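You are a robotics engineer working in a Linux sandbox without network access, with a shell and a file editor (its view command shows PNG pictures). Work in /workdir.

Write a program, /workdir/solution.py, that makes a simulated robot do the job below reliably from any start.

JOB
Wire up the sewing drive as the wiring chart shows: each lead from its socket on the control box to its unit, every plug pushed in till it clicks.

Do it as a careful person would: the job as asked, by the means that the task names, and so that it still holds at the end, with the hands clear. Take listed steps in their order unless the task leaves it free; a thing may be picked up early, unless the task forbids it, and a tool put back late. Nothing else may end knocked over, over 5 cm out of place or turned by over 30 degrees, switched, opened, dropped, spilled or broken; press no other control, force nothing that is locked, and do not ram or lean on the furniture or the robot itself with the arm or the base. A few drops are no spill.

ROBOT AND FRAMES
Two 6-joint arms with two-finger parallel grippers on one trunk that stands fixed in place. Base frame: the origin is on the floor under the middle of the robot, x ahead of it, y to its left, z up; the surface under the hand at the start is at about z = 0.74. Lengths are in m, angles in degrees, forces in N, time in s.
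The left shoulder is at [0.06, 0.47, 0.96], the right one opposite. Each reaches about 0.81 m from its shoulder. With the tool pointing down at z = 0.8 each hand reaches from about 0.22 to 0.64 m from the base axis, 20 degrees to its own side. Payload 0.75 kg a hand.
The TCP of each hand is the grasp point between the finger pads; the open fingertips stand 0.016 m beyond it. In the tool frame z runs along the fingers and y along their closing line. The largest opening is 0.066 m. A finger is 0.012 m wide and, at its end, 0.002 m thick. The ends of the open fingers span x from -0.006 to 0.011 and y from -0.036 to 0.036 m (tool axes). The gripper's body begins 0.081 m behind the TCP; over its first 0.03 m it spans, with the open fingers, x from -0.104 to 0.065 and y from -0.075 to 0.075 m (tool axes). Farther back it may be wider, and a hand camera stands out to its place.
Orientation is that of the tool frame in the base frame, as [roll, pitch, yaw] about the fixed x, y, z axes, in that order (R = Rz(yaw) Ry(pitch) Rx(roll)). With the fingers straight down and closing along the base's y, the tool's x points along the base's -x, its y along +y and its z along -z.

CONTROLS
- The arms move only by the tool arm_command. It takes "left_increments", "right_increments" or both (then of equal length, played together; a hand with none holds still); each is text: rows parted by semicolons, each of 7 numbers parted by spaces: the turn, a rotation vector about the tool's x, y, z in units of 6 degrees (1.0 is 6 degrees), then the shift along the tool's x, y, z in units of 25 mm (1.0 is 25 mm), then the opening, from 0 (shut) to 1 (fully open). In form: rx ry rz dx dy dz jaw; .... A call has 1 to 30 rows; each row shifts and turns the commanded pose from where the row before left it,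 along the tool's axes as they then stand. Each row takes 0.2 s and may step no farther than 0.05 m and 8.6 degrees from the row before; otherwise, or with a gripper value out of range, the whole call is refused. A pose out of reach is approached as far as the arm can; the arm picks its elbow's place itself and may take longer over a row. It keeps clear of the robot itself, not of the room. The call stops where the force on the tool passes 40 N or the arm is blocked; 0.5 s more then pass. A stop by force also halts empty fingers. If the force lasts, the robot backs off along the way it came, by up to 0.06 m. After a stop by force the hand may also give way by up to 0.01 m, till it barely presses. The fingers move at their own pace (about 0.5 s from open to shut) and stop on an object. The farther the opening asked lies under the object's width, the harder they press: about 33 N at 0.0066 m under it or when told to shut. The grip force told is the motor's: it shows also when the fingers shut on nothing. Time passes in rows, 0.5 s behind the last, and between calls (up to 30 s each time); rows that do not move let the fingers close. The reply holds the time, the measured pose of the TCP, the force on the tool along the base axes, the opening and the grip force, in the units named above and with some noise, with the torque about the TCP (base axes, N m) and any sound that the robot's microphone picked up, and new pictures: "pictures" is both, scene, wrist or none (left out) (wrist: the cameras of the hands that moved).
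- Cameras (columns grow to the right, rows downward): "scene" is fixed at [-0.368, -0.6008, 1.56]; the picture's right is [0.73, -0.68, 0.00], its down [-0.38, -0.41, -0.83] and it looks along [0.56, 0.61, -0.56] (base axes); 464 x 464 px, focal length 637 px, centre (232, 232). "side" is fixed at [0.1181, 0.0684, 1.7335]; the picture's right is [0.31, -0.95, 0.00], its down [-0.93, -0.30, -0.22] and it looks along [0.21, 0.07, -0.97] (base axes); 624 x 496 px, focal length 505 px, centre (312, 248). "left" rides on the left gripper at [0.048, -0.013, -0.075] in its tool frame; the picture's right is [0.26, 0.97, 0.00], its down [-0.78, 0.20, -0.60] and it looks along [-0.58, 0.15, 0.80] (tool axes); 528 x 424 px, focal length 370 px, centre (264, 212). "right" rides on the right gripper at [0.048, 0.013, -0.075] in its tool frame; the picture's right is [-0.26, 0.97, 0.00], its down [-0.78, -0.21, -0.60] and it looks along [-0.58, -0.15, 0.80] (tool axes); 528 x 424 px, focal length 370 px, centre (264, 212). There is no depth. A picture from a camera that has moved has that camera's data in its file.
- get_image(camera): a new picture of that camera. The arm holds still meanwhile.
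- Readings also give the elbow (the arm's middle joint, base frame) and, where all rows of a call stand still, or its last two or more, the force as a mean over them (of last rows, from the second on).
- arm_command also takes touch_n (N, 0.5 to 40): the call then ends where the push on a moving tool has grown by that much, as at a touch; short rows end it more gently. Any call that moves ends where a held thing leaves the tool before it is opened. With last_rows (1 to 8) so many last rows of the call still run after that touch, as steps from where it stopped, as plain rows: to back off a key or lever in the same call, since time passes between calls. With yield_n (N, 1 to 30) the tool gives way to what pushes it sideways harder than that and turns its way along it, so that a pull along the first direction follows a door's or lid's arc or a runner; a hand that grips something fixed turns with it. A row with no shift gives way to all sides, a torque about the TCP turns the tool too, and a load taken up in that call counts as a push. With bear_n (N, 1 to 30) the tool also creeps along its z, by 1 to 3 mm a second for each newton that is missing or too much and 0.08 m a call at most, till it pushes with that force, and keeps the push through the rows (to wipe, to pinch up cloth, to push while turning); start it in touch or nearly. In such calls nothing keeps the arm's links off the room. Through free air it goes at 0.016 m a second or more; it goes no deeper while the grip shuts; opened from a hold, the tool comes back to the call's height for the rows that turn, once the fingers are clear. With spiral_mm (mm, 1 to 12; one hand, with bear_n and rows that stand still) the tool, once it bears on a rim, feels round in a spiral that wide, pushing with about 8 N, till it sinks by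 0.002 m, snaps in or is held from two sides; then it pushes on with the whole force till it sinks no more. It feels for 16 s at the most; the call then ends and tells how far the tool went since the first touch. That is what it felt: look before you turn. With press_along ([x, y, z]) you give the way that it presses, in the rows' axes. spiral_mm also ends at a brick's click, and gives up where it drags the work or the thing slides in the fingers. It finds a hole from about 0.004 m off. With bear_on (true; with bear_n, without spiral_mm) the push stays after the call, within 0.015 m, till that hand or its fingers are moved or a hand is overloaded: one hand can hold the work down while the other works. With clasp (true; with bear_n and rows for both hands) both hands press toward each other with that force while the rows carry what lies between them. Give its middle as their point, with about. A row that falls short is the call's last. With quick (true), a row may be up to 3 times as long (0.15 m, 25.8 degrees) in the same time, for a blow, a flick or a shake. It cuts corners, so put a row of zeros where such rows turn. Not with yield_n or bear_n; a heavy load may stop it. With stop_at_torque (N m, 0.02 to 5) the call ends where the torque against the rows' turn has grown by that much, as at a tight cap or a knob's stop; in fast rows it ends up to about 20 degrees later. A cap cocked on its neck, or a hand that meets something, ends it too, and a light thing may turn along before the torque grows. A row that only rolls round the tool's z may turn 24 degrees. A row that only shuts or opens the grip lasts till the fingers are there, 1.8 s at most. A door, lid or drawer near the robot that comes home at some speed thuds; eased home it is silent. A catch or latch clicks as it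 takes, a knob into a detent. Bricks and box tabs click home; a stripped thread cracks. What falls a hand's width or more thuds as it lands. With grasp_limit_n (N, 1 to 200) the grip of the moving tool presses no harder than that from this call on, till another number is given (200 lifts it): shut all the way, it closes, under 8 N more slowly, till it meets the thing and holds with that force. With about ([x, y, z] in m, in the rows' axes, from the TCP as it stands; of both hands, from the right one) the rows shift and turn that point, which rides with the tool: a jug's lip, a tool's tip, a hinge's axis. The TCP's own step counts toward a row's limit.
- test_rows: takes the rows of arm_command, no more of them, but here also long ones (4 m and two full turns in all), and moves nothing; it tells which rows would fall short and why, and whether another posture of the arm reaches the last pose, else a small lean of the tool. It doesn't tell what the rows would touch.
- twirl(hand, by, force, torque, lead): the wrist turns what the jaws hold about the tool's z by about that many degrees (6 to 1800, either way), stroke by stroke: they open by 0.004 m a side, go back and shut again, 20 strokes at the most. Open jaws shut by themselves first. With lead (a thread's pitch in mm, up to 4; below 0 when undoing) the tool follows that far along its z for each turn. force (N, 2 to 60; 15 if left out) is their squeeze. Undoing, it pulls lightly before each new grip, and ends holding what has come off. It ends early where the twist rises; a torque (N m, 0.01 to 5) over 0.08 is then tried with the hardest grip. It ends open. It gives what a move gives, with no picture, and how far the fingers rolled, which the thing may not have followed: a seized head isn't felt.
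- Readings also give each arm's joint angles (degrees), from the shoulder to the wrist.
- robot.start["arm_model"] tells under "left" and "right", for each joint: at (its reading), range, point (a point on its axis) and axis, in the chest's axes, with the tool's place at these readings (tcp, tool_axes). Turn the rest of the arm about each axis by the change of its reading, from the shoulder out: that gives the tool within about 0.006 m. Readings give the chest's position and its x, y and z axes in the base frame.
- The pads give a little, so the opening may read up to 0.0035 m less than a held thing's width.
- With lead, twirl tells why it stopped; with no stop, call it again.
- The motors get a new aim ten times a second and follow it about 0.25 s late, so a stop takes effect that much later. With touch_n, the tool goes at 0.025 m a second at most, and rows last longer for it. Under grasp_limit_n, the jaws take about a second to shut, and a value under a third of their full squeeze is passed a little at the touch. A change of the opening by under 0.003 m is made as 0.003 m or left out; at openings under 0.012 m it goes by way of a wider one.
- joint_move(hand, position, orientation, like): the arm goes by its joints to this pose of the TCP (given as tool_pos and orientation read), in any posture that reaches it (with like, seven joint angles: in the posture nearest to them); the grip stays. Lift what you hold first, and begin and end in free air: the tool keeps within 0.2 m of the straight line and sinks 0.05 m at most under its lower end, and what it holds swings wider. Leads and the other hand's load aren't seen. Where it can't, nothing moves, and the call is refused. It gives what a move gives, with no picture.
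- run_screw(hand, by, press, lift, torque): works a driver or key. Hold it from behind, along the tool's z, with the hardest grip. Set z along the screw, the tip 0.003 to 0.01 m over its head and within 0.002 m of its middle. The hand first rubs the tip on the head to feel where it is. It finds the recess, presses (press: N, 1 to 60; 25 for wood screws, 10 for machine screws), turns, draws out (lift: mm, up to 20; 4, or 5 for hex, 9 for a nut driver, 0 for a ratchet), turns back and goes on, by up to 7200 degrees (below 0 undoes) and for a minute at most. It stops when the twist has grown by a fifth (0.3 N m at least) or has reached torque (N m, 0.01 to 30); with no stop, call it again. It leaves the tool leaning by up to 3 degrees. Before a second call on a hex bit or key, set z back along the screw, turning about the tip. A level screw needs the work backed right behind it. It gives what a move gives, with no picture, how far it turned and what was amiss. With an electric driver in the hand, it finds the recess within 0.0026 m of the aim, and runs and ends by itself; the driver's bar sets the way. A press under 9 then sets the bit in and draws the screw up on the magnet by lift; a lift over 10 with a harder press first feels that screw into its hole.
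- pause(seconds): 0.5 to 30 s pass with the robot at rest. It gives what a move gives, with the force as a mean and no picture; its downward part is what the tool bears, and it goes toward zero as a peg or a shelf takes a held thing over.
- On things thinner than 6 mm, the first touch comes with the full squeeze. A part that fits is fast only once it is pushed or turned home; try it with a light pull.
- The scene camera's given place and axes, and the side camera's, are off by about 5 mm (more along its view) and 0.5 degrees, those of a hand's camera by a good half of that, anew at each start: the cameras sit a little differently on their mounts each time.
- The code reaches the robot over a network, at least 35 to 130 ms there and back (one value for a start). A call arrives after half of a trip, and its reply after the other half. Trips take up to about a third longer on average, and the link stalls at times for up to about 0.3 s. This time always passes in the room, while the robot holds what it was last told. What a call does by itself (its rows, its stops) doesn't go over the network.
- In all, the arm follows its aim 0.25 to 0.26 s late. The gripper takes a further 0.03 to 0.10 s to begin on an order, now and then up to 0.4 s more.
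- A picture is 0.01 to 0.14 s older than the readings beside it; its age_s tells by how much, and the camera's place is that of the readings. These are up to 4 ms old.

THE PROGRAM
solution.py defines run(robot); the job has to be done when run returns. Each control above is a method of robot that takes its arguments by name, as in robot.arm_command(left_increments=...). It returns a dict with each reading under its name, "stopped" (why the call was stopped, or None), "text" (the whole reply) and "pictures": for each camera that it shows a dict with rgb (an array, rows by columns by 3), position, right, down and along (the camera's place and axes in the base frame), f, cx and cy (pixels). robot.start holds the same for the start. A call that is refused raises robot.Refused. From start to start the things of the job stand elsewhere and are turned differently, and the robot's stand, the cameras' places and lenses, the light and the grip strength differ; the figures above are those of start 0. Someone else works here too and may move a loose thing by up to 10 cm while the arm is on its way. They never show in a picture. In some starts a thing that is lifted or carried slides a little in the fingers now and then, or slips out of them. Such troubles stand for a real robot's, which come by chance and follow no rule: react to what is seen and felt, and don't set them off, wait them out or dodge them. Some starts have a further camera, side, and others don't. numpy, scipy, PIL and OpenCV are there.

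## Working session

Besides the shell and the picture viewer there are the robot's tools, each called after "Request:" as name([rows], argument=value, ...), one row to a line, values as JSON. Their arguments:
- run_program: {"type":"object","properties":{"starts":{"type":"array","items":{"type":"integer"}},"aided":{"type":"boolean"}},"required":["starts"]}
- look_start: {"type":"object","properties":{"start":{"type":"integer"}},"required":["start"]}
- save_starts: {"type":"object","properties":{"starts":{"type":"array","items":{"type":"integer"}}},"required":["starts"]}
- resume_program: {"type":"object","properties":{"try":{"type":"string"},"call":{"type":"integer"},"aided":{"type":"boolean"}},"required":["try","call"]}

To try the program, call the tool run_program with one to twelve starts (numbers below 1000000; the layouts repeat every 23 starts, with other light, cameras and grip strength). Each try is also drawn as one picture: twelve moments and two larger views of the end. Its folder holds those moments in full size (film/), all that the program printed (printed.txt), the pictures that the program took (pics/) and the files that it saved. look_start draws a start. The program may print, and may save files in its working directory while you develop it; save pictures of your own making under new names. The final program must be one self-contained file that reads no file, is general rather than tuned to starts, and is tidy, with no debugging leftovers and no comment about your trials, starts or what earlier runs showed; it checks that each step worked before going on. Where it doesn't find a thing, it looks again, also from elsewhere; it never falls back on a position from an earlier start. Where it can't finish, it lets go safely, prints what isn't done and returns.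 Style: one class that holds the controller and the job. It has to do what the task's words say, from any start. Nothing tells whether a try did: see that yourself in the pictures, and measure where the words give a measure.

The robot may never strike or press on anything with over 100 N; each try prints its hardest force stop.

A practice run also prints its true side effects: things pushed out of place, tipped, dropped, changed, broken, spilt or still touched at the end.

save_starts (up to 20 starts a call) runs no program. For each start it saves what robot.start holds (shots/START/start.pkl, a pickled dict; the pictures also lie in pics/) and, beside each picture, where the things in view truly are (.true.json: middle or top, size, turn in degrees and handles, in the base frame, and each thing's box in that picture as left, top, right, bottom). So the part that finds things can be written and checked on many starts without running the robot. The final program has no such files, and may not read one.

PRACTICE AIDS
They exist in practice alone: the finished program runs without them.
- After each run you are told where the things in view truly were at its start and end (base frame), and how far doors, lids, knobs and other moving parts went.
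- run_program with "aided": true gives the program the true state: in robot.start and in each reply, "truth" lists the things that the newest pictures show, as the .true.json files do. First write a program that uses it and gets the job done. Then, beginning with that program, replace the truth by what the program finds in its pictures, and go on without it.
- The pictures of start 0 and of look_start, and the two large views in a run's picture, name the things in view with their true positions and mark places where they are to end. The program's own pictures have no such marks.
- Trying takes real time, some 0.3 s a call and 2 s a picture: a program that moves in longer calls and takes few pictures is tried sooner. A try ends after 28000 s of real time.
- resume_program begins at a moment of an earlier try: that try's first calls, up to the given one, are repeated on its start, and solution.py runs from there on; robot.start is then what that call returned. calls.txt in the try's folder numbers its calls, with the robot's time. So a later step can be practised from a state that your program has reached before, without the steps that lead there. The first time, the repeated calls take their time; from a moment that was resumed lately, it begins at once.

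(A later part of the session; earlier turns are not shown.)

```bash
cd /workdir/dev; cat cords2.py; cat plan.py; cat harness.py; cat stub.py
```

```text
from harness import *; from mont import *
def elastica(one,other,L=CORD_LENGTH):
    start,end=(cord_end(p)[...,:2]@[1,1j] for p in(one,other)); chord=(end-start)[...,None]
    first,last=(np.angle((a[...,:2]@[1,1j])[...,None]/chord) for a in(-one.axis,other.axis))
    share=(np.arange(14)+.5)/14; waves=np.sin(np.pi*np.outer([1,2],share)); ang=first+(last-first)*share
    for _ in range(12):
        pieces=np.exp(1j*ang)*L/14; miss=np.abs(chord)-pieces.sum(-1,keepdims=True); a,b=np.moveaxis(1j*pieces@waves.T,-1,0)[...,None]
        det=(np.conj(a)*b).imag; k=det/(det**2+1e-6)
        ang=ang+np.clip((np.conj(miss)*b).imag*k,-.4,.4)*waves[0]+np.clip((np.conj(a)*miss).imag*k,-.4,.4)*waves[1]
    line=start[...,None]+np.cumsum(np.insert(pieces,0,0,axis=-1),axis=-1)*chord/np.abs(chord)
    return np.stack([line.real,line.imag,np.full(line.shape,CORD_Z)],-1),np.diff(ang,axis=-1)
R=pickle.load(open('cords.pkl','rb')); out=[]
def end(a,b,wired):
    ax=unit((a-b)*[1,1,0]); return NS(centre=a-.017*ax,axis=ax) if wired else NS(centre=b+.0251*ax,axis=ax)
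dense=lambda l:np.linspace(l[:-1,:2],l[1:,:2],8).reshape(-1,2)
for name,k,c,line,n in R:
    A,B=end(line[0],line[1],False),end(line[-1],line[-2],n==1); pts=line[2:-2,:2]
    e,cur=elastica(A,B); b=course_between(A,B); d=[cKDTree(dense(x)).query(pts)[0].max() for x in(b,e)]
    out.append((*d,(cur**2).sum()*14,n,line,b,e))
D=np.array([o[:4] for o in out])
for n in(1,2):
    m=D[:,3]==n; print(n,m.sum(),'bezier',np.percentile(D[m,0]*1e3,[50,75,90,97]).round(),'elastica',np.percentile(D[m,1]*1e3,[50,75,90,97]).round(),'energy',np.percentile(D[m,2],[10,50,75,90,97,100]).round(1))
P=lambda x,y,a:NS(centre=np.array([x,y,.747]),axis=heading_vector(a))
for n,a,b in [('U.10',P(.4,0,0),P(.4,.1,0)),('U.07',P(.4,0,0),P(.4,.07,0)),('U.14',P(.4,0,0),P(.4,.14,0)),('bad28',P(.284,-.18,-21),P(.476,-.25,0)),('28 settled',P(.29,-.18,30),P(.476,-.25,0)),
  ('clear',P(.284,.018,0),P(.45,-.06,9)),('y30',P(.34,.1,20),P(.534,-.015,0)),('arch',P(.48,0,0),P(.48,.18,0)),('14',P(.39,.06,-100),P(.48,.3,0)),('half',P(.285,.119,0),P(.478,.25,0)),('s16',P(.302,.23,20),P(.445,.33,-3)),('s18',P(.308,.1,-20),P(.418,.227,-10))]:
    print(n,((elastica(a,b)[1]**2).sum()*14).round(1),end='; ')
ims=[]
for i in np.argsort(-D[:,:2].max(1))[:72:3]:
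    im=np.full((300,300,3),255,np.uint8); c=out[i][4][:,:2].mean(0)
    for l,col in zip(out[i][4:],[(0,0,0),(0,0,255),(255,0,0)]): cv2.polylines(im,[((c-l[:,:2])[:,::-1]*800+150).astype(np.int32)],False,col,2 if col==(0,0,0) else 1,cv2.LINE_AA)
    cv2.putText(im,'%.0f'%D[i,2],(5,20),0,.7,(0,0,0),1); ims.append(im)
mont(ims,8,'/workdir/v/a.png',.6)
# plan.py cols run:k,k ... : what the planner would do at these scans
from harness import *; from mont import *; import os
ims=[]; COL=dict(red=(120,0,0),green=(0,70,0),yellow=(110,90,0),purple=(60,0,110))
for a in sys.argv[2:]:
    run,ks=a.split(':'); name=run.replace('s','_start'); j,V=replay(name)
    for k in eval('['+ks+']'):
        if k>=len(scans(name)): continue
        t=at_scan(j,V,name,k); detect(j); im,P=top_image(j,j.views); j.lead_in_work=None; [vars(s).update(made_room=bool(os.environ.get("MR")),spots=[]) for s in j.sockets.values()]; j.clearings=dict.fromkeys(WIRING,0); txt=''
        for c,l in j.courses.items(): cv2.polylines(im,[P(l)],False,COL[c],1,cv2.LINE_AA)
        if j.plugs:
            for p in j.plugs: j.map_round(p)
            p,s=j.next_step(); g=j.best_grasp(SIDE,p,s); cv2.circle(im,tuple(P(p.centre).tolist()),22,(0,0,255),2)
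            txt=f"{j.lead_in_work[0]}: {s.name[:2] if p.due else 'park'} "+' '.join(u[0]+'>'+a[0] for a,b in j.pinned_by.items() for u in b)
            if g is None: txt+=' NOGRASP'
            else:
                txt+=f" {g.hand[0]} {'direct' if g.socket else 'body' if g.by_body else 'cord'} {g.cost:.1f}"
                if g.by_body and not g.socket:
                    H=NS(centre=(p.centre-g.tcp)@g.axes,axis=p.axis@g.axes); tcp,A=j.best_spot(g.hand,H,p,s); L=NS(centre=tcp+A@H.centre,axis=A@H.axis); m=j.mate_of(p)
                    cv2.line(im,*map(tuple,P(L.centre+np.outer([-.013,.017],L.axis)).tolist()),(0,0,255),8)
                    if m: cv2.polylines(im,[P(course_between(L,m))],False,(0,0,255),1,cv2.LINE_AA)
        cv2.putText(im,f'{run} k{k} '+txt,(5,332),0,.7,(255,0,255),2); ims.append(im)
    del V,j
c=int(sys.argv[1]); mont(ims,c,'/workdir/v/a.png',min(1,1560/740/c))
import resource,gzip,pickle,time,numpy as np,sys
from types import SimpleNamespace as NS
import sew
from sew import *
np.set_printoptions(suppress=True,linewidth=200,precision=4)
ROUNDS=30
class GiveUp(Exception): pass
class Count:
    def __init__(s,r): s.r=r; s.n=0; s.start=r.start; s.Refused=r.Refused
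    def __getattr__(s,k):
        f=getattr(s.r,k)
        def g(**a): s.n+=1; return f(**a)
        return g
class Dev(Job):
    def checkpoint(s,name):
        d={k:v for k,v in vars(s).items() if k not in('robot','logf','shots','trace','survey_views','matches','sightings')}
        d['views']=[]
        pickle.dump((s.start0,d),gzip.open(name+'.pkl','wb',1)); s.log('checkpoint',name,'call',s.robot.n,'rss',resource.getrusage(0).ru_maxrss>>10,'cpu %.0f'%time.process_time(),time.strftime('%H:%M:%S'))
    @staticmethod
    def restore(robot,run,name):
        st,d=pickle.load(gzip.open(f'/workdir/runs/{run}/{name}.pkl','rb')); s=Dev.__new__(Dev); vars(s).update(d)
        s.robot=Count(robot); s.logf=open('log.txt','w'); s.shots=[]; s.trace=[]; s.survey_views=[]; s.sightings=[1]; return s
    def __init__(s,robot):
        s.live=hasattr(robot,'arm_command'); s.logf=open('log.txt','w') if s.live else sys.stdout; s.shots=[]; s.trace=[]
        s.start0=robot.start; super().__init__(Count(robot) if s.live else robot)
    def log(s,*a): print(f"[{s.now['t']:.0f}]",*a,file=s.logf,flush=True)
    def extra(s): return [l for l in s.now['text'].split('\n') if not l.startswith(('left_','right_','chest','t:','stops so','head pan')) and 'joints allow' not in l]
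    def send(s,h,aims):
        ok=super().send(h,aims); k=None
        n=s.now; s.trace.append(NS(h=h,t=n['t'],aim=np.array(aims[-1]),n=len(aims),ok=ok,q=s.read_joints(h),F=np.array(n[h+'_contact_force']),T=np.array(n[h+'_wrist_torque']),k=k))
        if s.extra() not in([],['heard: snap']): s.log('  !',h,s.extra())
        return ok
    def look(s,h):
        v=super().look(h); v.n=len(s.shots); v.t=s.now['t']; v.truth=s.now.get('truth'); v.error=s.arms[h].error.copy()
        v.others={k:(s.read_joints(k),s.now[k+'_width']) for k in SIDE}; s.shots.append(NS(**{k:x for k,x in vars(v).items() if k not in('grey','free')})); return v
    def truth(s,col,near):
        T=[t for t in s.now.get('truth') or [] if t['name']==col+' plug']
        T=sorted(T,key=lambda t:np.linalg.norm(t['centre']-near))[:1]
        return [(t['centre'],t['yaw']+90,t['tilt']) for t in T]
    def scan_table(s):
        s.k=getattr(s,'k',0)+1; s.checkpoint(f's{s.k}')
        if s.k>ROUNDS: raise GiveUp
        super().scan_table(); s.log('scan',len(s.views)>4,'pic',len(s.shots),[(p.colour[0],*(p.centre[:2]*1e3).astype(int).tolist(),int(heading_of(p.axis))) for p in s.plugs])
    def work_on(s,p,k):
        s.log('WORK',p.colour,p.centre.round(3),'->',k.name if p.due else '__',k.place.round(3),'for',s.lead_in_work,{a[0]:[c[0] for c in b] for a,b in s.pinned_by.items() if b},'aside %.2f'%p.aside[1]); n=k.setbacks; super().work_on(p,k); r=k.setbacks==n; s.log('RESULT',r,'wired' if k.wired else 'moved' if r else 'SETBACK')
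    def inspect(s,h,p,y):
        n=len(s.shots); r=super().inspect(h,p,y)
        if not r or len(s.shots)>n+2: s.log(' inspect',r,'pics',n,len(s.shots)-1)
        return r
    def grip(s,p,g):
        c=p.centre.copy(); n=len(s.shots); r=super().grip(p,g)
        A=g.axes; al=(g.tcp+A@g.point-c)
        s.log(' grip',r,g.hand,'direct' if g.socket else 'body' if g.by_body else 'CORD','cost %.2f yaw %.0f lean %.0f roll %.0f along %.0f w %.0f depth %.1f draw %s'%(g.cost,heading_of(-A[:,0]),np.degrees(np.arcsin(-A[2,0])),np.degrees(np.arcsin(A[2,1])),al@p.axis*1e3,g.width*1e3,(TIP_Z-g.point[2])*1e3,(g.draw[:2]*1e3).round()),'pic',n,'w',s.now[g.hand+'_width'],'moved',((p.centre-c)*1e3).round(1),'z %.1f tilt %.1f'%(p.centre[2]*1e3-740,np.degrees(p.axis[2])),'miss',((s.place_of(g.hand,g.point)-p.centre-al)*1e3).round(1)); return r
    def find_drive(s):
        r=super().find_drive(); s.log('drive',r,s.row,len(s.sightings),'%.2f'%np.median([np.linalg.norm(s.project(v,k.place)-p) for v,k,p in s.sightings] or 0),'pics',len(s.shots))
        for h in SIDE: a=s.arms[h]; s.log(h,np.degrees(a.error[:9]).round(2),(a.error[9:12]*1e3).round(1),np.degrees(a.error[12:]).round(2),np.degrees(a.play).round(2))
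        return r
    def lead(s,h,p):
        r=super().lead(h,p)
        if not r: s.log(' ! SNAG',h,["snag"],s.pose(h)[0].round(3))
        return r
    def check(s,k):
        n=len(s.shots); s.last=None; r=super().check(k); s.log(' check',k.name,k.wired,'half' if r else '','depth',s.last,'pics',n,len(s.shots)-1); return r
    def depth_in(s,k,tip):
        s.last=((tip-k.place)*1e3).round(1); return super().depth_in(k,tip)
    def see_held(s,h):
        v=super().see_held(h); H=s.arms[h].held
        if v is None: s.log(' held LOST pic',len(s.shots)-1,s.now[h+'_width'])
        else:
            a=v.tool@H.axis; c=v.tcp+v.tool@H.centre
            s.log(' held',(H.centre*1e3).round(1),'lean %.1f yaw %.1f'%(np.degrees(np.arcsin(H.axis[2])),np.degrees(H.axis[1])),'world',c.round(4),'%.1f %.1f'%(heading_of(a),90+np.degrees(a[2])),s.truth(H.colour,c),'pic',v.n)
        return v
    def line_up(s,h,k):
        r=super().line_up(h,k); s.log(' hole',None if r is None else 'UNSEEN' if r is k.place else ((r-k.place)*1e3).round(1),'roll %.0f'%np.degrees(np.arcsin(s.pose(h)[1][2,1]))); return r
    def push_home(s,h,hole,axes):
        n=len(s.trace); r=super().push_home(h,hole,axes); H=s.arms[h].held; tip=H.centre+PIN_TIP*H.axis; R=turn(UP*np.radians(s.row[2])); o=[]
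        for t in s.trace[n-5:]:
            p,a=s.forward(h,t.q+s.arms[h].error[:6]); o.append('%.1f,%.1f,%.1f'%tuple((p+a@tip-hole)@R*1e3))
        t=s.trace[-2]; s.log(' push',r,'steps',len(s.trace)-n-1,'Fmax %.0f'%max(np.linalg.norm(t.F) for t in s.trace[n-1:]),'waist %.1f'%np.degrees(t.aim-t.q)[0],s.truth(H.colour,hole),'|',' '.join(o)); return r
    def lay_down(s,h,p,k):
        super().lay_down(h,p,k); H=s.arms[h].held; s.log(' laid at',s.place_of(h,H.centre).round(3),'%.0f'%heading_of(s.pose(h)[1]@H.axis))
    def save(s):
        pickle.dump(s.trace,open('trace.pkl','wb'))
        V=[NS(**{k:x for k,x in vars(v).items() if k not in('grey','free','keys','marks','tints','bright','shares')}) for v in s.shots]
        pickle.dump((s.start0,V,{h:s.arms[h].error for h in SIDE}|dict(row=s.row,white={h:s.arms[h].white for h in SIDE})),open('views.pkl','wb'))
def replay(run,cal=True):
    st,V,err=pickle.load(open(f'/workdir/runs/{run}/views.pkl','rb')); j=Dev(NS(start=st))
    if cal:
        for h in SIDE: j.arms[h].error=np.r_[err[h],np.zeros(18-len(err[h]))]
        if 'row' in err:
            j.place_row(err['row']); j.sightings=[1]
            for h in SIDE: j.arms[h].white=err['white'][h]
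    for v in V: v.way=getattr(v,'way',0.); j.place_camera(v); v.grey=v.rgb.mean(axis=2,dtype=np.float32); v.free=j.free_pixels(v)
    return j,V
def scans(name):
    L=[l.split() for l in open(f'/workdir/runs/{name}/log.txt')]
    S=[(float(w[0][1:-1]),int(w[4])) for w in L if w[1]=='scan']; C=[float(w[0][1:-1]) for w in L if w[1]=='checkpoint']
    return [(t,n,c) for (t,n),c in zip(S,C)]
def at_scan(j,V,name,k):
    """Set a replayed job to the state just after scan number k (from 0)."""
    t,n,c=scans(name)[k]; st,d=pickle.load(gzip.open(f'/workdir/runs/{name}/s{k+1}.pkl','rb'))
    for nm,s in d['sockets'].items(): j.sockets[nm].wired=s.wired
    j.views=[v for v in V[:n] if v.t>=c]; j.now=dict(j.now); j.now['t']=t
    for v in j.views: j.add_tints(v)
    return t
def top_image(j,views,pitch=.001):
    X,Y=np.meshgrid(j.row[0]+.02-np.arange(0,.34,pitch),j.row[1]+.38-np.arange(0,.74,pitch),indexing='ij'); P=np.dstack([X,Y,np.full(X.shape,.745)])
    im=np.zeros(X.shape+(3,),np.uint8); best=np.zeros(X.shape)
    for v in views:
        px=j.project(v,P); w=(sample(v.free,px)>0)/(1+np.linalg.norm(P[...,:2]-v.eye[:2],axis=-1)); m=w>best; best[m]=w[m]
        im[m]=np.clip(sample(v.rgb,px)/j.arms[v.hand].white*190,0,255)[m]
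    return im,lambda p:np.round(np.stack([j.row[1]+.38-p[...,1],j.row[0]+.02-p[...,0]],-1)/pitch).astype(np.int32)
def detect(j): j.sort_out([p for v in j.views for p in j.loose_plugs(v)])
import sys,os
sys.path.insert(0,'/workdir/dev')
from harness import *
def run(robot):
    j=Dev(robot)
    try: j.run(); j.log('END')
    except GiveUp: print('GAVE UP')
    finally: j.save()
```

```bash
cd /workdir/dev; sed -n 420,830p sew.py
```

```text
    def shift(self, hand, *offsets):
        """Go straight by each of these offsets in turn."""
        tcp, axes = self.pose(hand)
        path = [self.joints(hand)]
        for goal in tcp + np.cumsum(offsets, axis=0):
            path.extend(self.straight_path(hand, path[-1], goal, axes, 0.012))
        return self.lead(hand, path[1:])

    def steer(self, hand, point, goal):
        """One fine step that brings a point that rides with the tool onto its goal, by the three large joints."""
        change = np.linalg.solve(self.jacobian(hand, point)[:, :3], goal - self.place_of(hand, point))
        return self.follow(hand, [self.joints(hand) + np.r_[change, 0, 0, 0]])

    def set_jaw(self, hand, width):
        """Open or shut the fingers; gives the opening that they come to."""
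        self.arms[hand].jaw = min(1.0, width / JAW_SPAN)
        self.send(hand, [self.arms[hand].aim])
        return self.now[hand + "_width"]

    def in_row(self, points):
        """Points in the row's frame: into the faces, to the left and up."""
        return (points - [*self.row[:2], 0]) @ turn(UP * np.radians(self.row[2]))

    def clearance(self, tcp, axes, points):
        """For each pose, the least gap between these points of the tool and the deck or the drive with its plugs."""
        places = tcp[:, None] + points @ axes.transpose(0, 2, 1)
        local = self.in_row(places)
        gaps = [box_gap(places, *DECK)]
        gaps += [box_gap(local, [near, right, 0], [far, left, top]) for near, far, right, left, top in FIXTURES]
        gaps += [box_gap(local, [-0.037, socket.along, SOCKET_Z], [0, socket.along, SOCKET_Z]) - PLUG_RADIUS
                 for socket in self.sockets.values() if socket.wired]
        return np.min(gaps, axis=(0, 2))

    def travel(self, hand, goal):
        """Go to a posture through free air, by a detour upwards and backwards if the direct way is too tight."""
        start, held = self.joints(hand), self.arms[hand].held
        points = gripper_points(self.now[hand + "_width"])
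        if held:
            points = np.vstack([points, plug_points(held, BODY + ((PIN_TIP, 0.003),))[::8]])
        tcp, axes = self.forward(hand, np.array([start, goal]))
        ways = []
        for back, up in ((0, 0), (0.02, 0.01), (0, 0.03), (0.03, 0.04), (0.06, 0.03), (0.02, 0.08), (0.07, 0.08), (0.05, 0.13)):
            stops = [start, *self.inverse(hand, tcp + [-back, 0, up], axes), goal] if up else [start, goal]
            path = np.vstack([self.joint_path(hand, *ends, 0.015 if held else 0.03) for ends in zip(stops, stops[1:])])
            places, facings = self.forward(hand, np.vstack([start, path]))
            gaps = (places[:, None] + points @ facings.transpose(0, 2, 1))[..., 2].min(axis=1) - TABLE - 0.02
            if self.sightings:
                gaps = np.minimum(gaps, self.clearance(places, facings, points))
            spare = min(gaps.min() - min(0.015, gaps[0] - 0.002, gaps[-1] - 0.002), 0.0)
            ways.append((spare + 0.002 * min(self.joint_room(path).min() + 5, 0.0), path))
            if ways[-1][0] == 0:
                break
        return self.lead(hand, max(ways, key=lambda way: way[0])[1])

    def park(self, hand):
        return self.travel(hand, self.inverse(hand, np.array([0.28, 0.36 * SIDE[hand], 1.02]), attitude()))

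    # ---- Cameras ----

    @staticmethod
    def picture_axes(picture):
        return turn(turn_of(np.array([picture["right"], picture["down"], picture["along"]]).T))

    def look(self, hand):
        """A picture by a hand's camera, with the joint readings that go with it."""
        arm = self.arms[hand]
        picture = self.robot.get_image(camera=hand)["pictures"][hand]
        axes = self.picture_axes(picture) @ arm.eye_axes.T
        view = SimpleNamespace(hand=hand, rgb=np.asarray(picture["rgb"]), width=self.now[hand + "_width"], way=0.0,
                               joints=self.inverse(hand, picture["position"] - axes @ arm.eye, axes))
        self.place_camera(view)
        view.grey, view.free = view.rgb.mean(axis=2, dtype=np.float32), self.free_pixels(view)
        return view

    def face_on(self, view, image, middle, yaw, size, pitch):
        """Part of a picture redrawn as an upright face at this heading looks from straight in front."""
        arm = self.arms[view.hand]
        columns, rows = (2 * int(length / pitch / 2) + 1 for length in size)
        right, down = heading_vector(yaw - 90) * pitch, -UP * pitch
        corner = middle - right * (columns // 2) - down * (rows // 2)
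        lens = np.array([[arm.f, 0, arm.centre[0] - 0.5], [0, arm.f, arm.centre[1] - 0.5], [0, 0, 1]])
        warp = lens @ view.axes.T @ np.c_[right, down, corner - view.eye]
        return cv2.warpPerspective(image, warp, (columns, rows), flags=cv2.INTER_LINEAR | cv2.WARP_INVERSE_MAP)

    def mount(self, hand):
        """The camera's true place and axes in the tool's frame."""
        arm = self.arms[hand]
        return arm.eye + arm.error[EYE_SHIFT], turn(arm.error[EYE_TURN]) @ arm.eye_axes

    def place_camera(self, view):
        error = self.arms[view.hand].error
        view.tcp, view.tool = self.forward(view.hand, view.joints + error[OFFSETS] - view.way * error[BACKLASH])
        eye, axes = self.mount(view.hand)
        view.eye, view.axes = view.tcp + view.tool @ eye, view.tool @ axes

    def project(self, view, points):
        arm = self.arms[view.hand]
        local = (points - view.eye) @ view.axes
        return local[..., :2] / np.maximum(local[..., 2:], 1e-4) * arm.f + arm.centre

    def rays(self, view, pixels):
        arm = self.arms[view.hand]
        return unit(np.insert((pixels - arm.centre) / arm.f, 2, 1.0, axis=-1)) @ view.axes.T

    def on_level(self, view, pixels, height):
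        """Where the rays through these pixels meet a level plane."""
        rays = self.rays(view, pixels)
        return view.eye + rays * (height - view.eye[2]) / np.minimum(rays[..., 2:], -1e-6)

    def free_pixels(self, view, margin=3):
        """The part of a picture that the camera's own fingers leave open."""
        mask = np.ones(view.rgb.shape[:2], np.uint8)
        for corners in np.concatenate([finger_corners(view.width, back) for back in (0.0, 0.075)], axis=1):
            fill_hull(mask, self.project(view, view.tcp + corners @ view.tool.T), 0)
        return cv2.erode(mask, np.ones((2 * margin + 1,) * 2, np.uint8))

    # ---- Calibration ----

    def finger_outline(self, view):
        """Pixels along the outline of the open fingertips, and the outward normals there."""
        tips, roots = finger_corners(view.width, 0.0), finger_corners(view.width, 0.022)
        pixels, normals = [], []
        for tip, root in zip(tips, roots):
            tip, root = (self.project(view, view.tcp + corners @ view.tool.T) for corners in (tip, root))
            for start, end in ((tip[3], root[3]), (tip[1], root[1]), (tip[0], tip[1])):
                normal = unit((end - start)[::-1] * [-1, 1])
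                pixels.append(np.linspace(start, end, 12)[2:-2])
                normals += [normal * np.sign(normal @ (start - np.vstack([tip, root]).mean(axis=0)))] * 8
        return np.vstack(pixels), np.array(normals)

    def calibrate_mount(self, hand):
        """Find where the camera sits on its hand from how the fingertips show in its pictures."""
        arm = self.arms[hand]
        views = [view for view in self.survey_views if view.hand == hand]
        dark = 255 - np.mean([view.rgb.mean(axis=2) for view in views], axis=0).astype(np.float32)

        def misfit(shift):
            arm.error[EYE_SHIFT] = shift
            self.place_camera(views[0])
            return self.finger_misfit(views[0])

        for reach in (30, 20, 10, 5, 3):
            self.place_camera(views[0])
            pixels, normals = self.finger_outline(views[0])
            arm.finger_edges = find_edges(dark, pixels, normals, reach)[0], normals
            misfit(least_squares(misfit, arm.error[EYE_SHIFT].copy(), x_scale=0.001, loss="soft_l1", f_scale=reach / 10).x)
        for view in views:
            self.place_camera(view)
            view.free = self.free_pixels(view)

    def calibrate_white(self, hand):
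        """Take the colour of the table in front of the drive for the camera's white."""
        spots = np.r_[self.row[:2], TABLE] + options(np.arange(-0.15, -0.02, 0.005), np.arange(-0.25, 0.25, 0.005), [0]).T
        colours = [sample(view.rgb, pixels)[sample(view.free, pixels) > 0] for view in self.survey_views if view.hand == hand
                   for pixels in [self.project(view, spots[None])]]
        self.arms[hand].white = np.median(np.vstack(colours), axis=0).astype(np.float32)

    def finger_misfit(self, view):
        edges, normals = self.arms[view.hand].finger_edges
        return ((self.finger_outline(view)[0] - edges) * normals).sum(axis=1)

    def add_survey_view(self, view):
        """Keep a view for the calibration, with the way that each joint came and its features' matches."""
        view.way = self.arms[view.hand].way
        grey = cv2.cvtColor(view.rgb, cv2.COLOR_RGB2GRAY)
        finder = cv2.SIFT_create(1200, contrastThreshold=0.015, enable_precise_upscale=True)
        keys, marks = finder.detectAndCompute(grey, self.free_pixels(view, 16))
        if len(keys) < 10:
            return
        view.keys, view.marks = np.array([key.pt for key in keys]) + 0.5, unit(np.sqrt(marks))
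        for other in self.survey_views:
            likeness = view.marks @ other.marks.T
            gaps = 1 - np.sort(likeness, axis=1)[:, -2:]
            best = likeness.argmax(axis=1)
            good = (gaps[:, 1] < 0.55 * gaps[:, 0]) & (likeness.argmax(axis=0)[best] == np.arange(len(best)))
            if good.sum() >= 8:
                self.matches.append((view, other, view.keys[good], other.keys[best[good]]))
        self.survey_views.append(view)

    def match_misfit(self, match):
        """By how many pixels each matched pair of rays misses meeting."""
        one, other, pixels, other_pixels = match
        ray, other_ray, base = self.rays(one, pixels), self.rays(other, other_pixels), other.eye - one.eye
        lever = np.sqrt((np.cross(base, ray)**2 + np.cross(base, other_ray)**2).sum(axis=1))
        return np.cross(ray, other_ray) @ base / (lever + 1e-6) * self.arms[one.hand].f

    def calibrate(self, scales):
        """Fit both arms' joint offsets and camera mounts, and the row's place, so that all survey views agree."""
        first_views = [next(view for view in self.survey_views if view.hand == hand) for hand in SIDE]
        row = self.row

        def misfit(errors):
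            for arm, error in zip(self.arms.values(), errors[:-3].reshape(2, -1)):
                arm.error = error * ERROR_SIZE
            self.place_row(row + errors[-3:] * [0.05, 0.05, 10.0])
            for view in self.survey_views:
                self.place_camera(view)
            features = [self.match_misfit(match) for match in self.matches]
            sockets = [self.project(view, socket.place) - pixel for view, socket, pixel in self.sightings]
            return np.concatenate(features + 12 * sockets + 20 * [self.finger_misfit(view) for view in first_views])

        errors = np.concatenate([arm.error / ERROR_SIZE for arm in self.arms.values()] + [np.zeros(3)])
        each = np.eye(len(errors))
        for scale in np.repeat(scales, 2):
            miss = misfit(errors)
            slopes = np.array([misfit(errors + step) - miss for step in 1e-3 * each]) / 1e-3
            change = np.zeros(len(errors))
            for _ in range(8):
                weighted = slopes / (scale**2 + (miss + change @ slopes)**2) / 4
                change = -np.linalg.solve(weighted @ slopes.T + each, weighted @ miss + errors)
            errors = errors + change
        miss = np.abs(misfit(errors))
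        return (miss < 1.0).sum() > max(400, 0.25 * len(miss))

    # ---- Choosing poses ----

    def vantage(self, hand, target, distance, yaw, lean, roll):
        """The reachable posture most like the wished one from which the camera sees a point between the fingers."""
        changes = options(range(-60, 61, 10), range(-24, 25, 8), range(-30, 31, 10), (0, 0.04, 0.08, 0.14)).T
        axes = attitude(*(changes[:, :3] + [yaw, lean, roll]).T)
        eye, eye_axes = self.mount(hand)
        tcp = target - axes @ eye - (axes @ eye_axes[:, 2]) * (distance + changes[:, 3:])
        joints = self.inverse(hand, tcp, axes)
        cost = np.linalg.norm(changes / [20, 12, 20, 0.05], axis=1)
        cost[(self.joint_room(joints) < 6) | (tcp[:, 2] < TABLE + 0.05) | (tcp[:, 0] < 0.2)] = np.inf
        best = np.argsort(cost)[:200]
        if self.sightings:
            cost[best] += np.where(self.clearance(tcp[best], axes[best], gripper_points(JAW_SPAN)) < 0.015, np.inf, 0)
        best = best[cost[best].argmin()]
        return joints[best] if np.isfinite(cost[best]) else None

    def reach_cost(self, hand, tcp, axes):
        """Nothing for poses well inside an arm's range, more near its end and infinite beyond."""
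        room = self.joint_room(self.inverse(hand, tcp, axes))
        return np.where(room > 1, np.maximum(1 - room / 14, 0)**2, np.inf)

    # ---- Finding the drive ----

    def find_row(self):
        """Roughly where the middle of the row of units is, from the blue foot lift."""
        for y, yaw in ((-0.16, 5), (-0.22, -15), (-0.10, 25), (-0.30, 20)):
            self.travel("right", self.inverse("right", np.array([0.30, y, 0.97]), attitude(yaw, -5)))
            view = self.look("right")
            red, green, blue = np.moveaxis(cv2.blur(view.rgb, (3, 3)).astype(float), -1, 0)
            mask = (blue > 1.9 * red + 5) & (blue > 1.35 * green) & (green > red)
            _, _, boxes, centres = cv2.connectedComponentsWithStats(mask.astype(np.uint8))
            places = self.on_level(view, centres[1:], TABLE + 0.045)
            sizes = boxes[1:, 4] * (np.abs(places[:, 0] - 0.53) < 0.14)
            if len(sizes) and sizes.max() > 1200:
                return places[sizes.argmax()] + [-0.015, 0.162, 0.0]
        return None

    def survey(self, middle):
        """Look at the row from many sides with both hands."""
        # Place along the row towards the hand's own side, distance, yaw, lean and roll of each view.
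        stations = ((0.25, 0.17, -25, 15, 5), (0.24, 0.18, 5, 18, -10), (0.22, 0.19, 35, 15, -20), (0.16, 0.17, 20, 22, -5),
                    (0.17, 0.17, -20, 18, -5), (0.10, 0.34, -35, 0, 15), (0.0, 0.36, -10, 10, -5), (0.02, 0.20, -30, 20, 10),
                    (-0.02, 0.20, 0, 25, -25), (0.04, 0.20, 35, 15, -15))
        for hand, side in SIDE.items():
            for along, distance, yaw, lean, roll in stations:
                joints = self.vantage(hand, middle + [0, side * along, 0], distance, side * yaw, lean, side * roll)
                if joints is not None and self.travel(hand, joints):
                    self.add_survey_view(self.look(hand))
            if self.travel(hand, self.inverse(hand, np.array([0.38, 0.15 * side, 0.88]), attitude(0, 20))):
                self.measure_play(hand)
            self.park(hand)
            self.calibrate_mount(hand)
        return self.calibrate((15.0, 5.0, 2.0, 0.8))

    def socket_likeness(self, view, housing, middle, yaw, size, pitch):
        """How much each spot of an upright face looks like a socket in a view; NaN where it is hidden."""
        pattern = socket_pattern(housing, pitch, np.linalg.norm(middle - view.eye) / self.arms[view.hand].f)
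        half = len(pattern) // 2
        size = np.add(size, 2 * half * pitch)
        face, free = (self.face_on(view, image, middle, yaw, size, pitch) for image in (view.grey, view.free))
        if free.any():
            face[free == 0] = np.median(face[free > 0])
        seen = cv2.blur(free.astype(np.float32), pattern.shape)[half:-half, half:-half] > 0.8
        return np.where(seen, cv2.matchTemplate(face, pattern, cv2.TM_CCOEFF_NORMED), np.nan)

    def place_row(self, row):
        """Put the sockets where they are for this place (x, y) and heading of the row."""
        self.row = row
        for socket in self.sockets.values():
            socket.place = np.r_[row[:2], SOCKET_Z] + socket.along * heading_vector(row[2] + 90)

    def find_sockets(self, middle):
        """Find the row by the views' joint vote for its eight sockets, and calibrate on them."""
        depths, half = middle[0] + np.arange(-0.06, 0.061, 0.002), 400
        votes = {}
        for housing in {socket.housing for socket in self.sockets.values()}:
            planes = []
            for x in depths:
                maps = np.array([self.socket_likeness(view, housing, np.array([x, middle[1], SOCKET_Z]), 0,
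                                                      (0.002 * half + 1e-6, 0.02), 0.001) for view in self.survey_views])
                planes.append((np.nansum(np.maximum(maps, 0)**2, axis=0) / (np.isfinite(maps).sum(axis=0) + 1)).max(axis=0))
            votes[housing] = maximum_filter(np.array(planes), 3)
        yaws = np.arange(-12.0, 12.1, 0.25)
        score = np.array([sum(np.roll(votes[socket.housing], np.round(socket.along * heading_vector(yaw + 90)[:2] * [-500, 1000]).astype(int), (0, 1))
                              for socket in self.sockets.values()) for yaw in yaws])
        if score.max() < 3.0:
            return False
        yaw, depth, column = np.unravel_index(score.argmax(), score.shape)
        self.place_row(np.array([depths[depth], middle[1] - 0.001 * (column - half), yaws[yaw]]))
        for reach, scales in ((0.008, (8.0, 3.0, 1.0)), (0.003, (0.8, 0.4))):
            self.sightings = [(view, socket, pixel) for view in self.survey_views for socket in self.sockets.values()
                              if (pixel := self.sight_socket(view, socket, reach)) is not None]
            if len(self.sightings) < 20 or not self.calibrate(scales):
                return False
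        return True

    def sight_socket(self, view, socket, reach):
        """The pixel at which a view shows a socket, if it shows it near where it is believed to be."""
        pitch, yaw = 0.00025, self.row[2]
        if unit(socket.place - view.eye) @ heading_vector(yaw) < 0.45:
            return None
        likeness = np.nan_to_num(self.socket_likeness(view, socket.housing, socket.place, yaw, (2 * reach,) * 2, pitch))
        if likeness.max() < 0.55 or likeness[len(likeness) // 2, len(likeness) // 2] == 0:
            return None
        right, down = (peak_of(likeness) - len(likeness) // 2) * pitch
        return self.project(view, socket.place + right * heading_vector(yaw - 90) - down * UP)

    # ---- Finding the plugs ----

    def look_at_leads(self, hand):
        """A view with how strongly each pixel shows each lead's colour or another's, and how bright it is."""
        view = self.look(hand)
        self.add_tints(view)
        return view

    def add_tints(self, view):
        rgb = view.rgb / self.arms[view.hand].white
        chroma = rgb @ np.exp(2j * np.pi / 3 * np.arange(3))
        view.bright, view.tints, view.shares = rgb.max(axis=2), {}, {}
        for colour, (hue, saturation) in HUES.items():
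            own = chroma * np.exp(-1j * np.radians(hue))
            view.tints[colour] = (np.maximum(own.real - 2 * np.abs(own.imag), 0) / saturation).astype(np.float32)
            view.shares[colour] = np.clip(1.5 * view.tints[colour] / (view.bright + 0.05) - 0.15, 0, 1)
        view.foreign = {colour: np.any([view.shares[other] > 0.4 for other in HUES if other != colour], axis=0).astype(np.uint8)
                        for colour in HUES}

    def seated_plug(self, colour, socket):
        inward = heading_vector(self.row[2])
        return SimpleNamespace(colour=colour, centre=socket.place - (PIN_TIP - PIN_LENGTH) * inward, axis=inward)

    def loose_plugs(self, view):
        """The plugs that a view shows on the table."""
        cells = MAP_CORNER + np.dstack([*np.indices(MAP_SHAPE), np.zeros(MAP_SHAPE)]) * 0.001
        pixels = self.project(view, cells)
        depth, along, _ = np.moveaxis(self.in_row(cells), -1, 0)
        seen = (sample(view.free, pixels) > 0) & (depth < 0.03) & (along < 0.39)
        dark = np.clip((0.62 - sample(view.bright, pixels)) / 0.25, 0, 1) * seen
        plugs = []
        for colour in WIRING:
            share = view.shares[colour].copy()
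            for socket in self.sockets_of(colour):
                if socket.wired:
                    fill_hull(share, self.project(view, plug_points(self.seated_plug(colour, socket), BODY)), 0)
            # Where another lead's cord lies across a plug, the plug's colour is carried on under it.
            share, hidden = sample(share, pixels) * seen, sample(widened(view.foreign[colour], 2), pixels)
            share = np.maximum(share, hidden * cv2.morphologyEx(share, cv2.MORPH_CLOSE, np.ones((11, 11))))
            plugs += self.match_plugs(colour, share, dark)
        for plug in plugs:
            plug.view = view
        return [plug for plug in plugs if self.fit_plug(plug, [view], UP, PLUG_Z, 0.001)]

    @staticmethod
    def match_plugs(colour, share, dark):
        """Spots of a top view with a coloured body of a plug's size and a dark relief behind it."""
        thick = np.argwhere(cv2.blur(share, (11, 11))[::2, ::2] > 0.62) * 2
        if not len(thick):
            return []
        yaws = np.arange(0.0, 360.0, 10.0)
        spots = MAP_CORNER + np.c_[thick, np.zeros(len(thick))][:900] * 0.001

        def mean_over(image, along, across):
            along, across = options(along, across)[..., None, None] * 0.001
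            points = spots[:, None, None] + along * heading_vector(yaws) + across * heading_vector(yaws + 90)
            return sample(image, map_pixels(points).reshape(len(spots), -1, 2)).reshape(points.shape[:3]).mean(axis=1)

        score = (mean_over(share, range(-10, 16, 6), (-5, 0, 5)) - 0.6 * mean_over(share, range(-10, 16, 6), (-11, 11))
                 - 0.4 * mean_over(share, (-19, 22), (-5, 0, 5)) + 0.5 * mean_over(dark * (1 - share), (-23, -20, -17), (-1.5, 1.5)))
        plugs = []
        while score.max() > 0.85:
            spot, yaw = np.unravel_index(score.argmax(), score.shape)
            plugs.append(SimpleNamespace(colour=colour, centre=spots[spot], axis=heading_vector(yaws[yaw]), score=score.max()))
            score[np.linalg.norm(spots - spots[spot], axis=1) < 0.014] = 0
        return plugs

    def outline(self, view, plug, shape, count):
        """Points of a part of a plug that lie evenly along its outline in a view, and the outward normals there."""
        corners = plug_points(plug, shape)
        pixels = self.project(view, corners)
        ring = cv2.convexHull(pixels.astype(np.float32), returnPoints=False)[:, 0]
        ring = np.r_[ring, ring[0]]
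        sides = np.diff(pixels[ring], axis=0)
        run = np.r_[0, np.cumsum(np.linalg.norm(sides, axis=1))]
        share, side = np.modf(np.interp(np.linspace(0, run[-1], count, endpoint=False), run, np.arange(len(run))))
        side = side.astype(int)
        points = corners[ring[side]] + share[:, None] * np.diff(corners[ring], axis=0)[side]
        return points, unit(sides[side, ::-1] * [1, -1])

    def plug_edges(self, view, plug, reach):
        """The plug's outline points in open sight, their normals, the edges found near them and which are clear."""
        reach = max(2, round(reach * self.arms[view.hand].f / np.linalg.norm(plug.centre - view.eye)))
        parts = [(BODY, view.tints[plug.colour], 70), (RELIEF, -view.bright, 30)]
        if (view.eye - plug.centre) @ plug.axis < RELIEF[1][0]:
            parts.reverse()
        free, found = view.free & ~widened(view.foreign[plug.colour], 1), []
        for shape, inside, count in parts:
            points, normals = self.outline(view, plug, shape, count)
```

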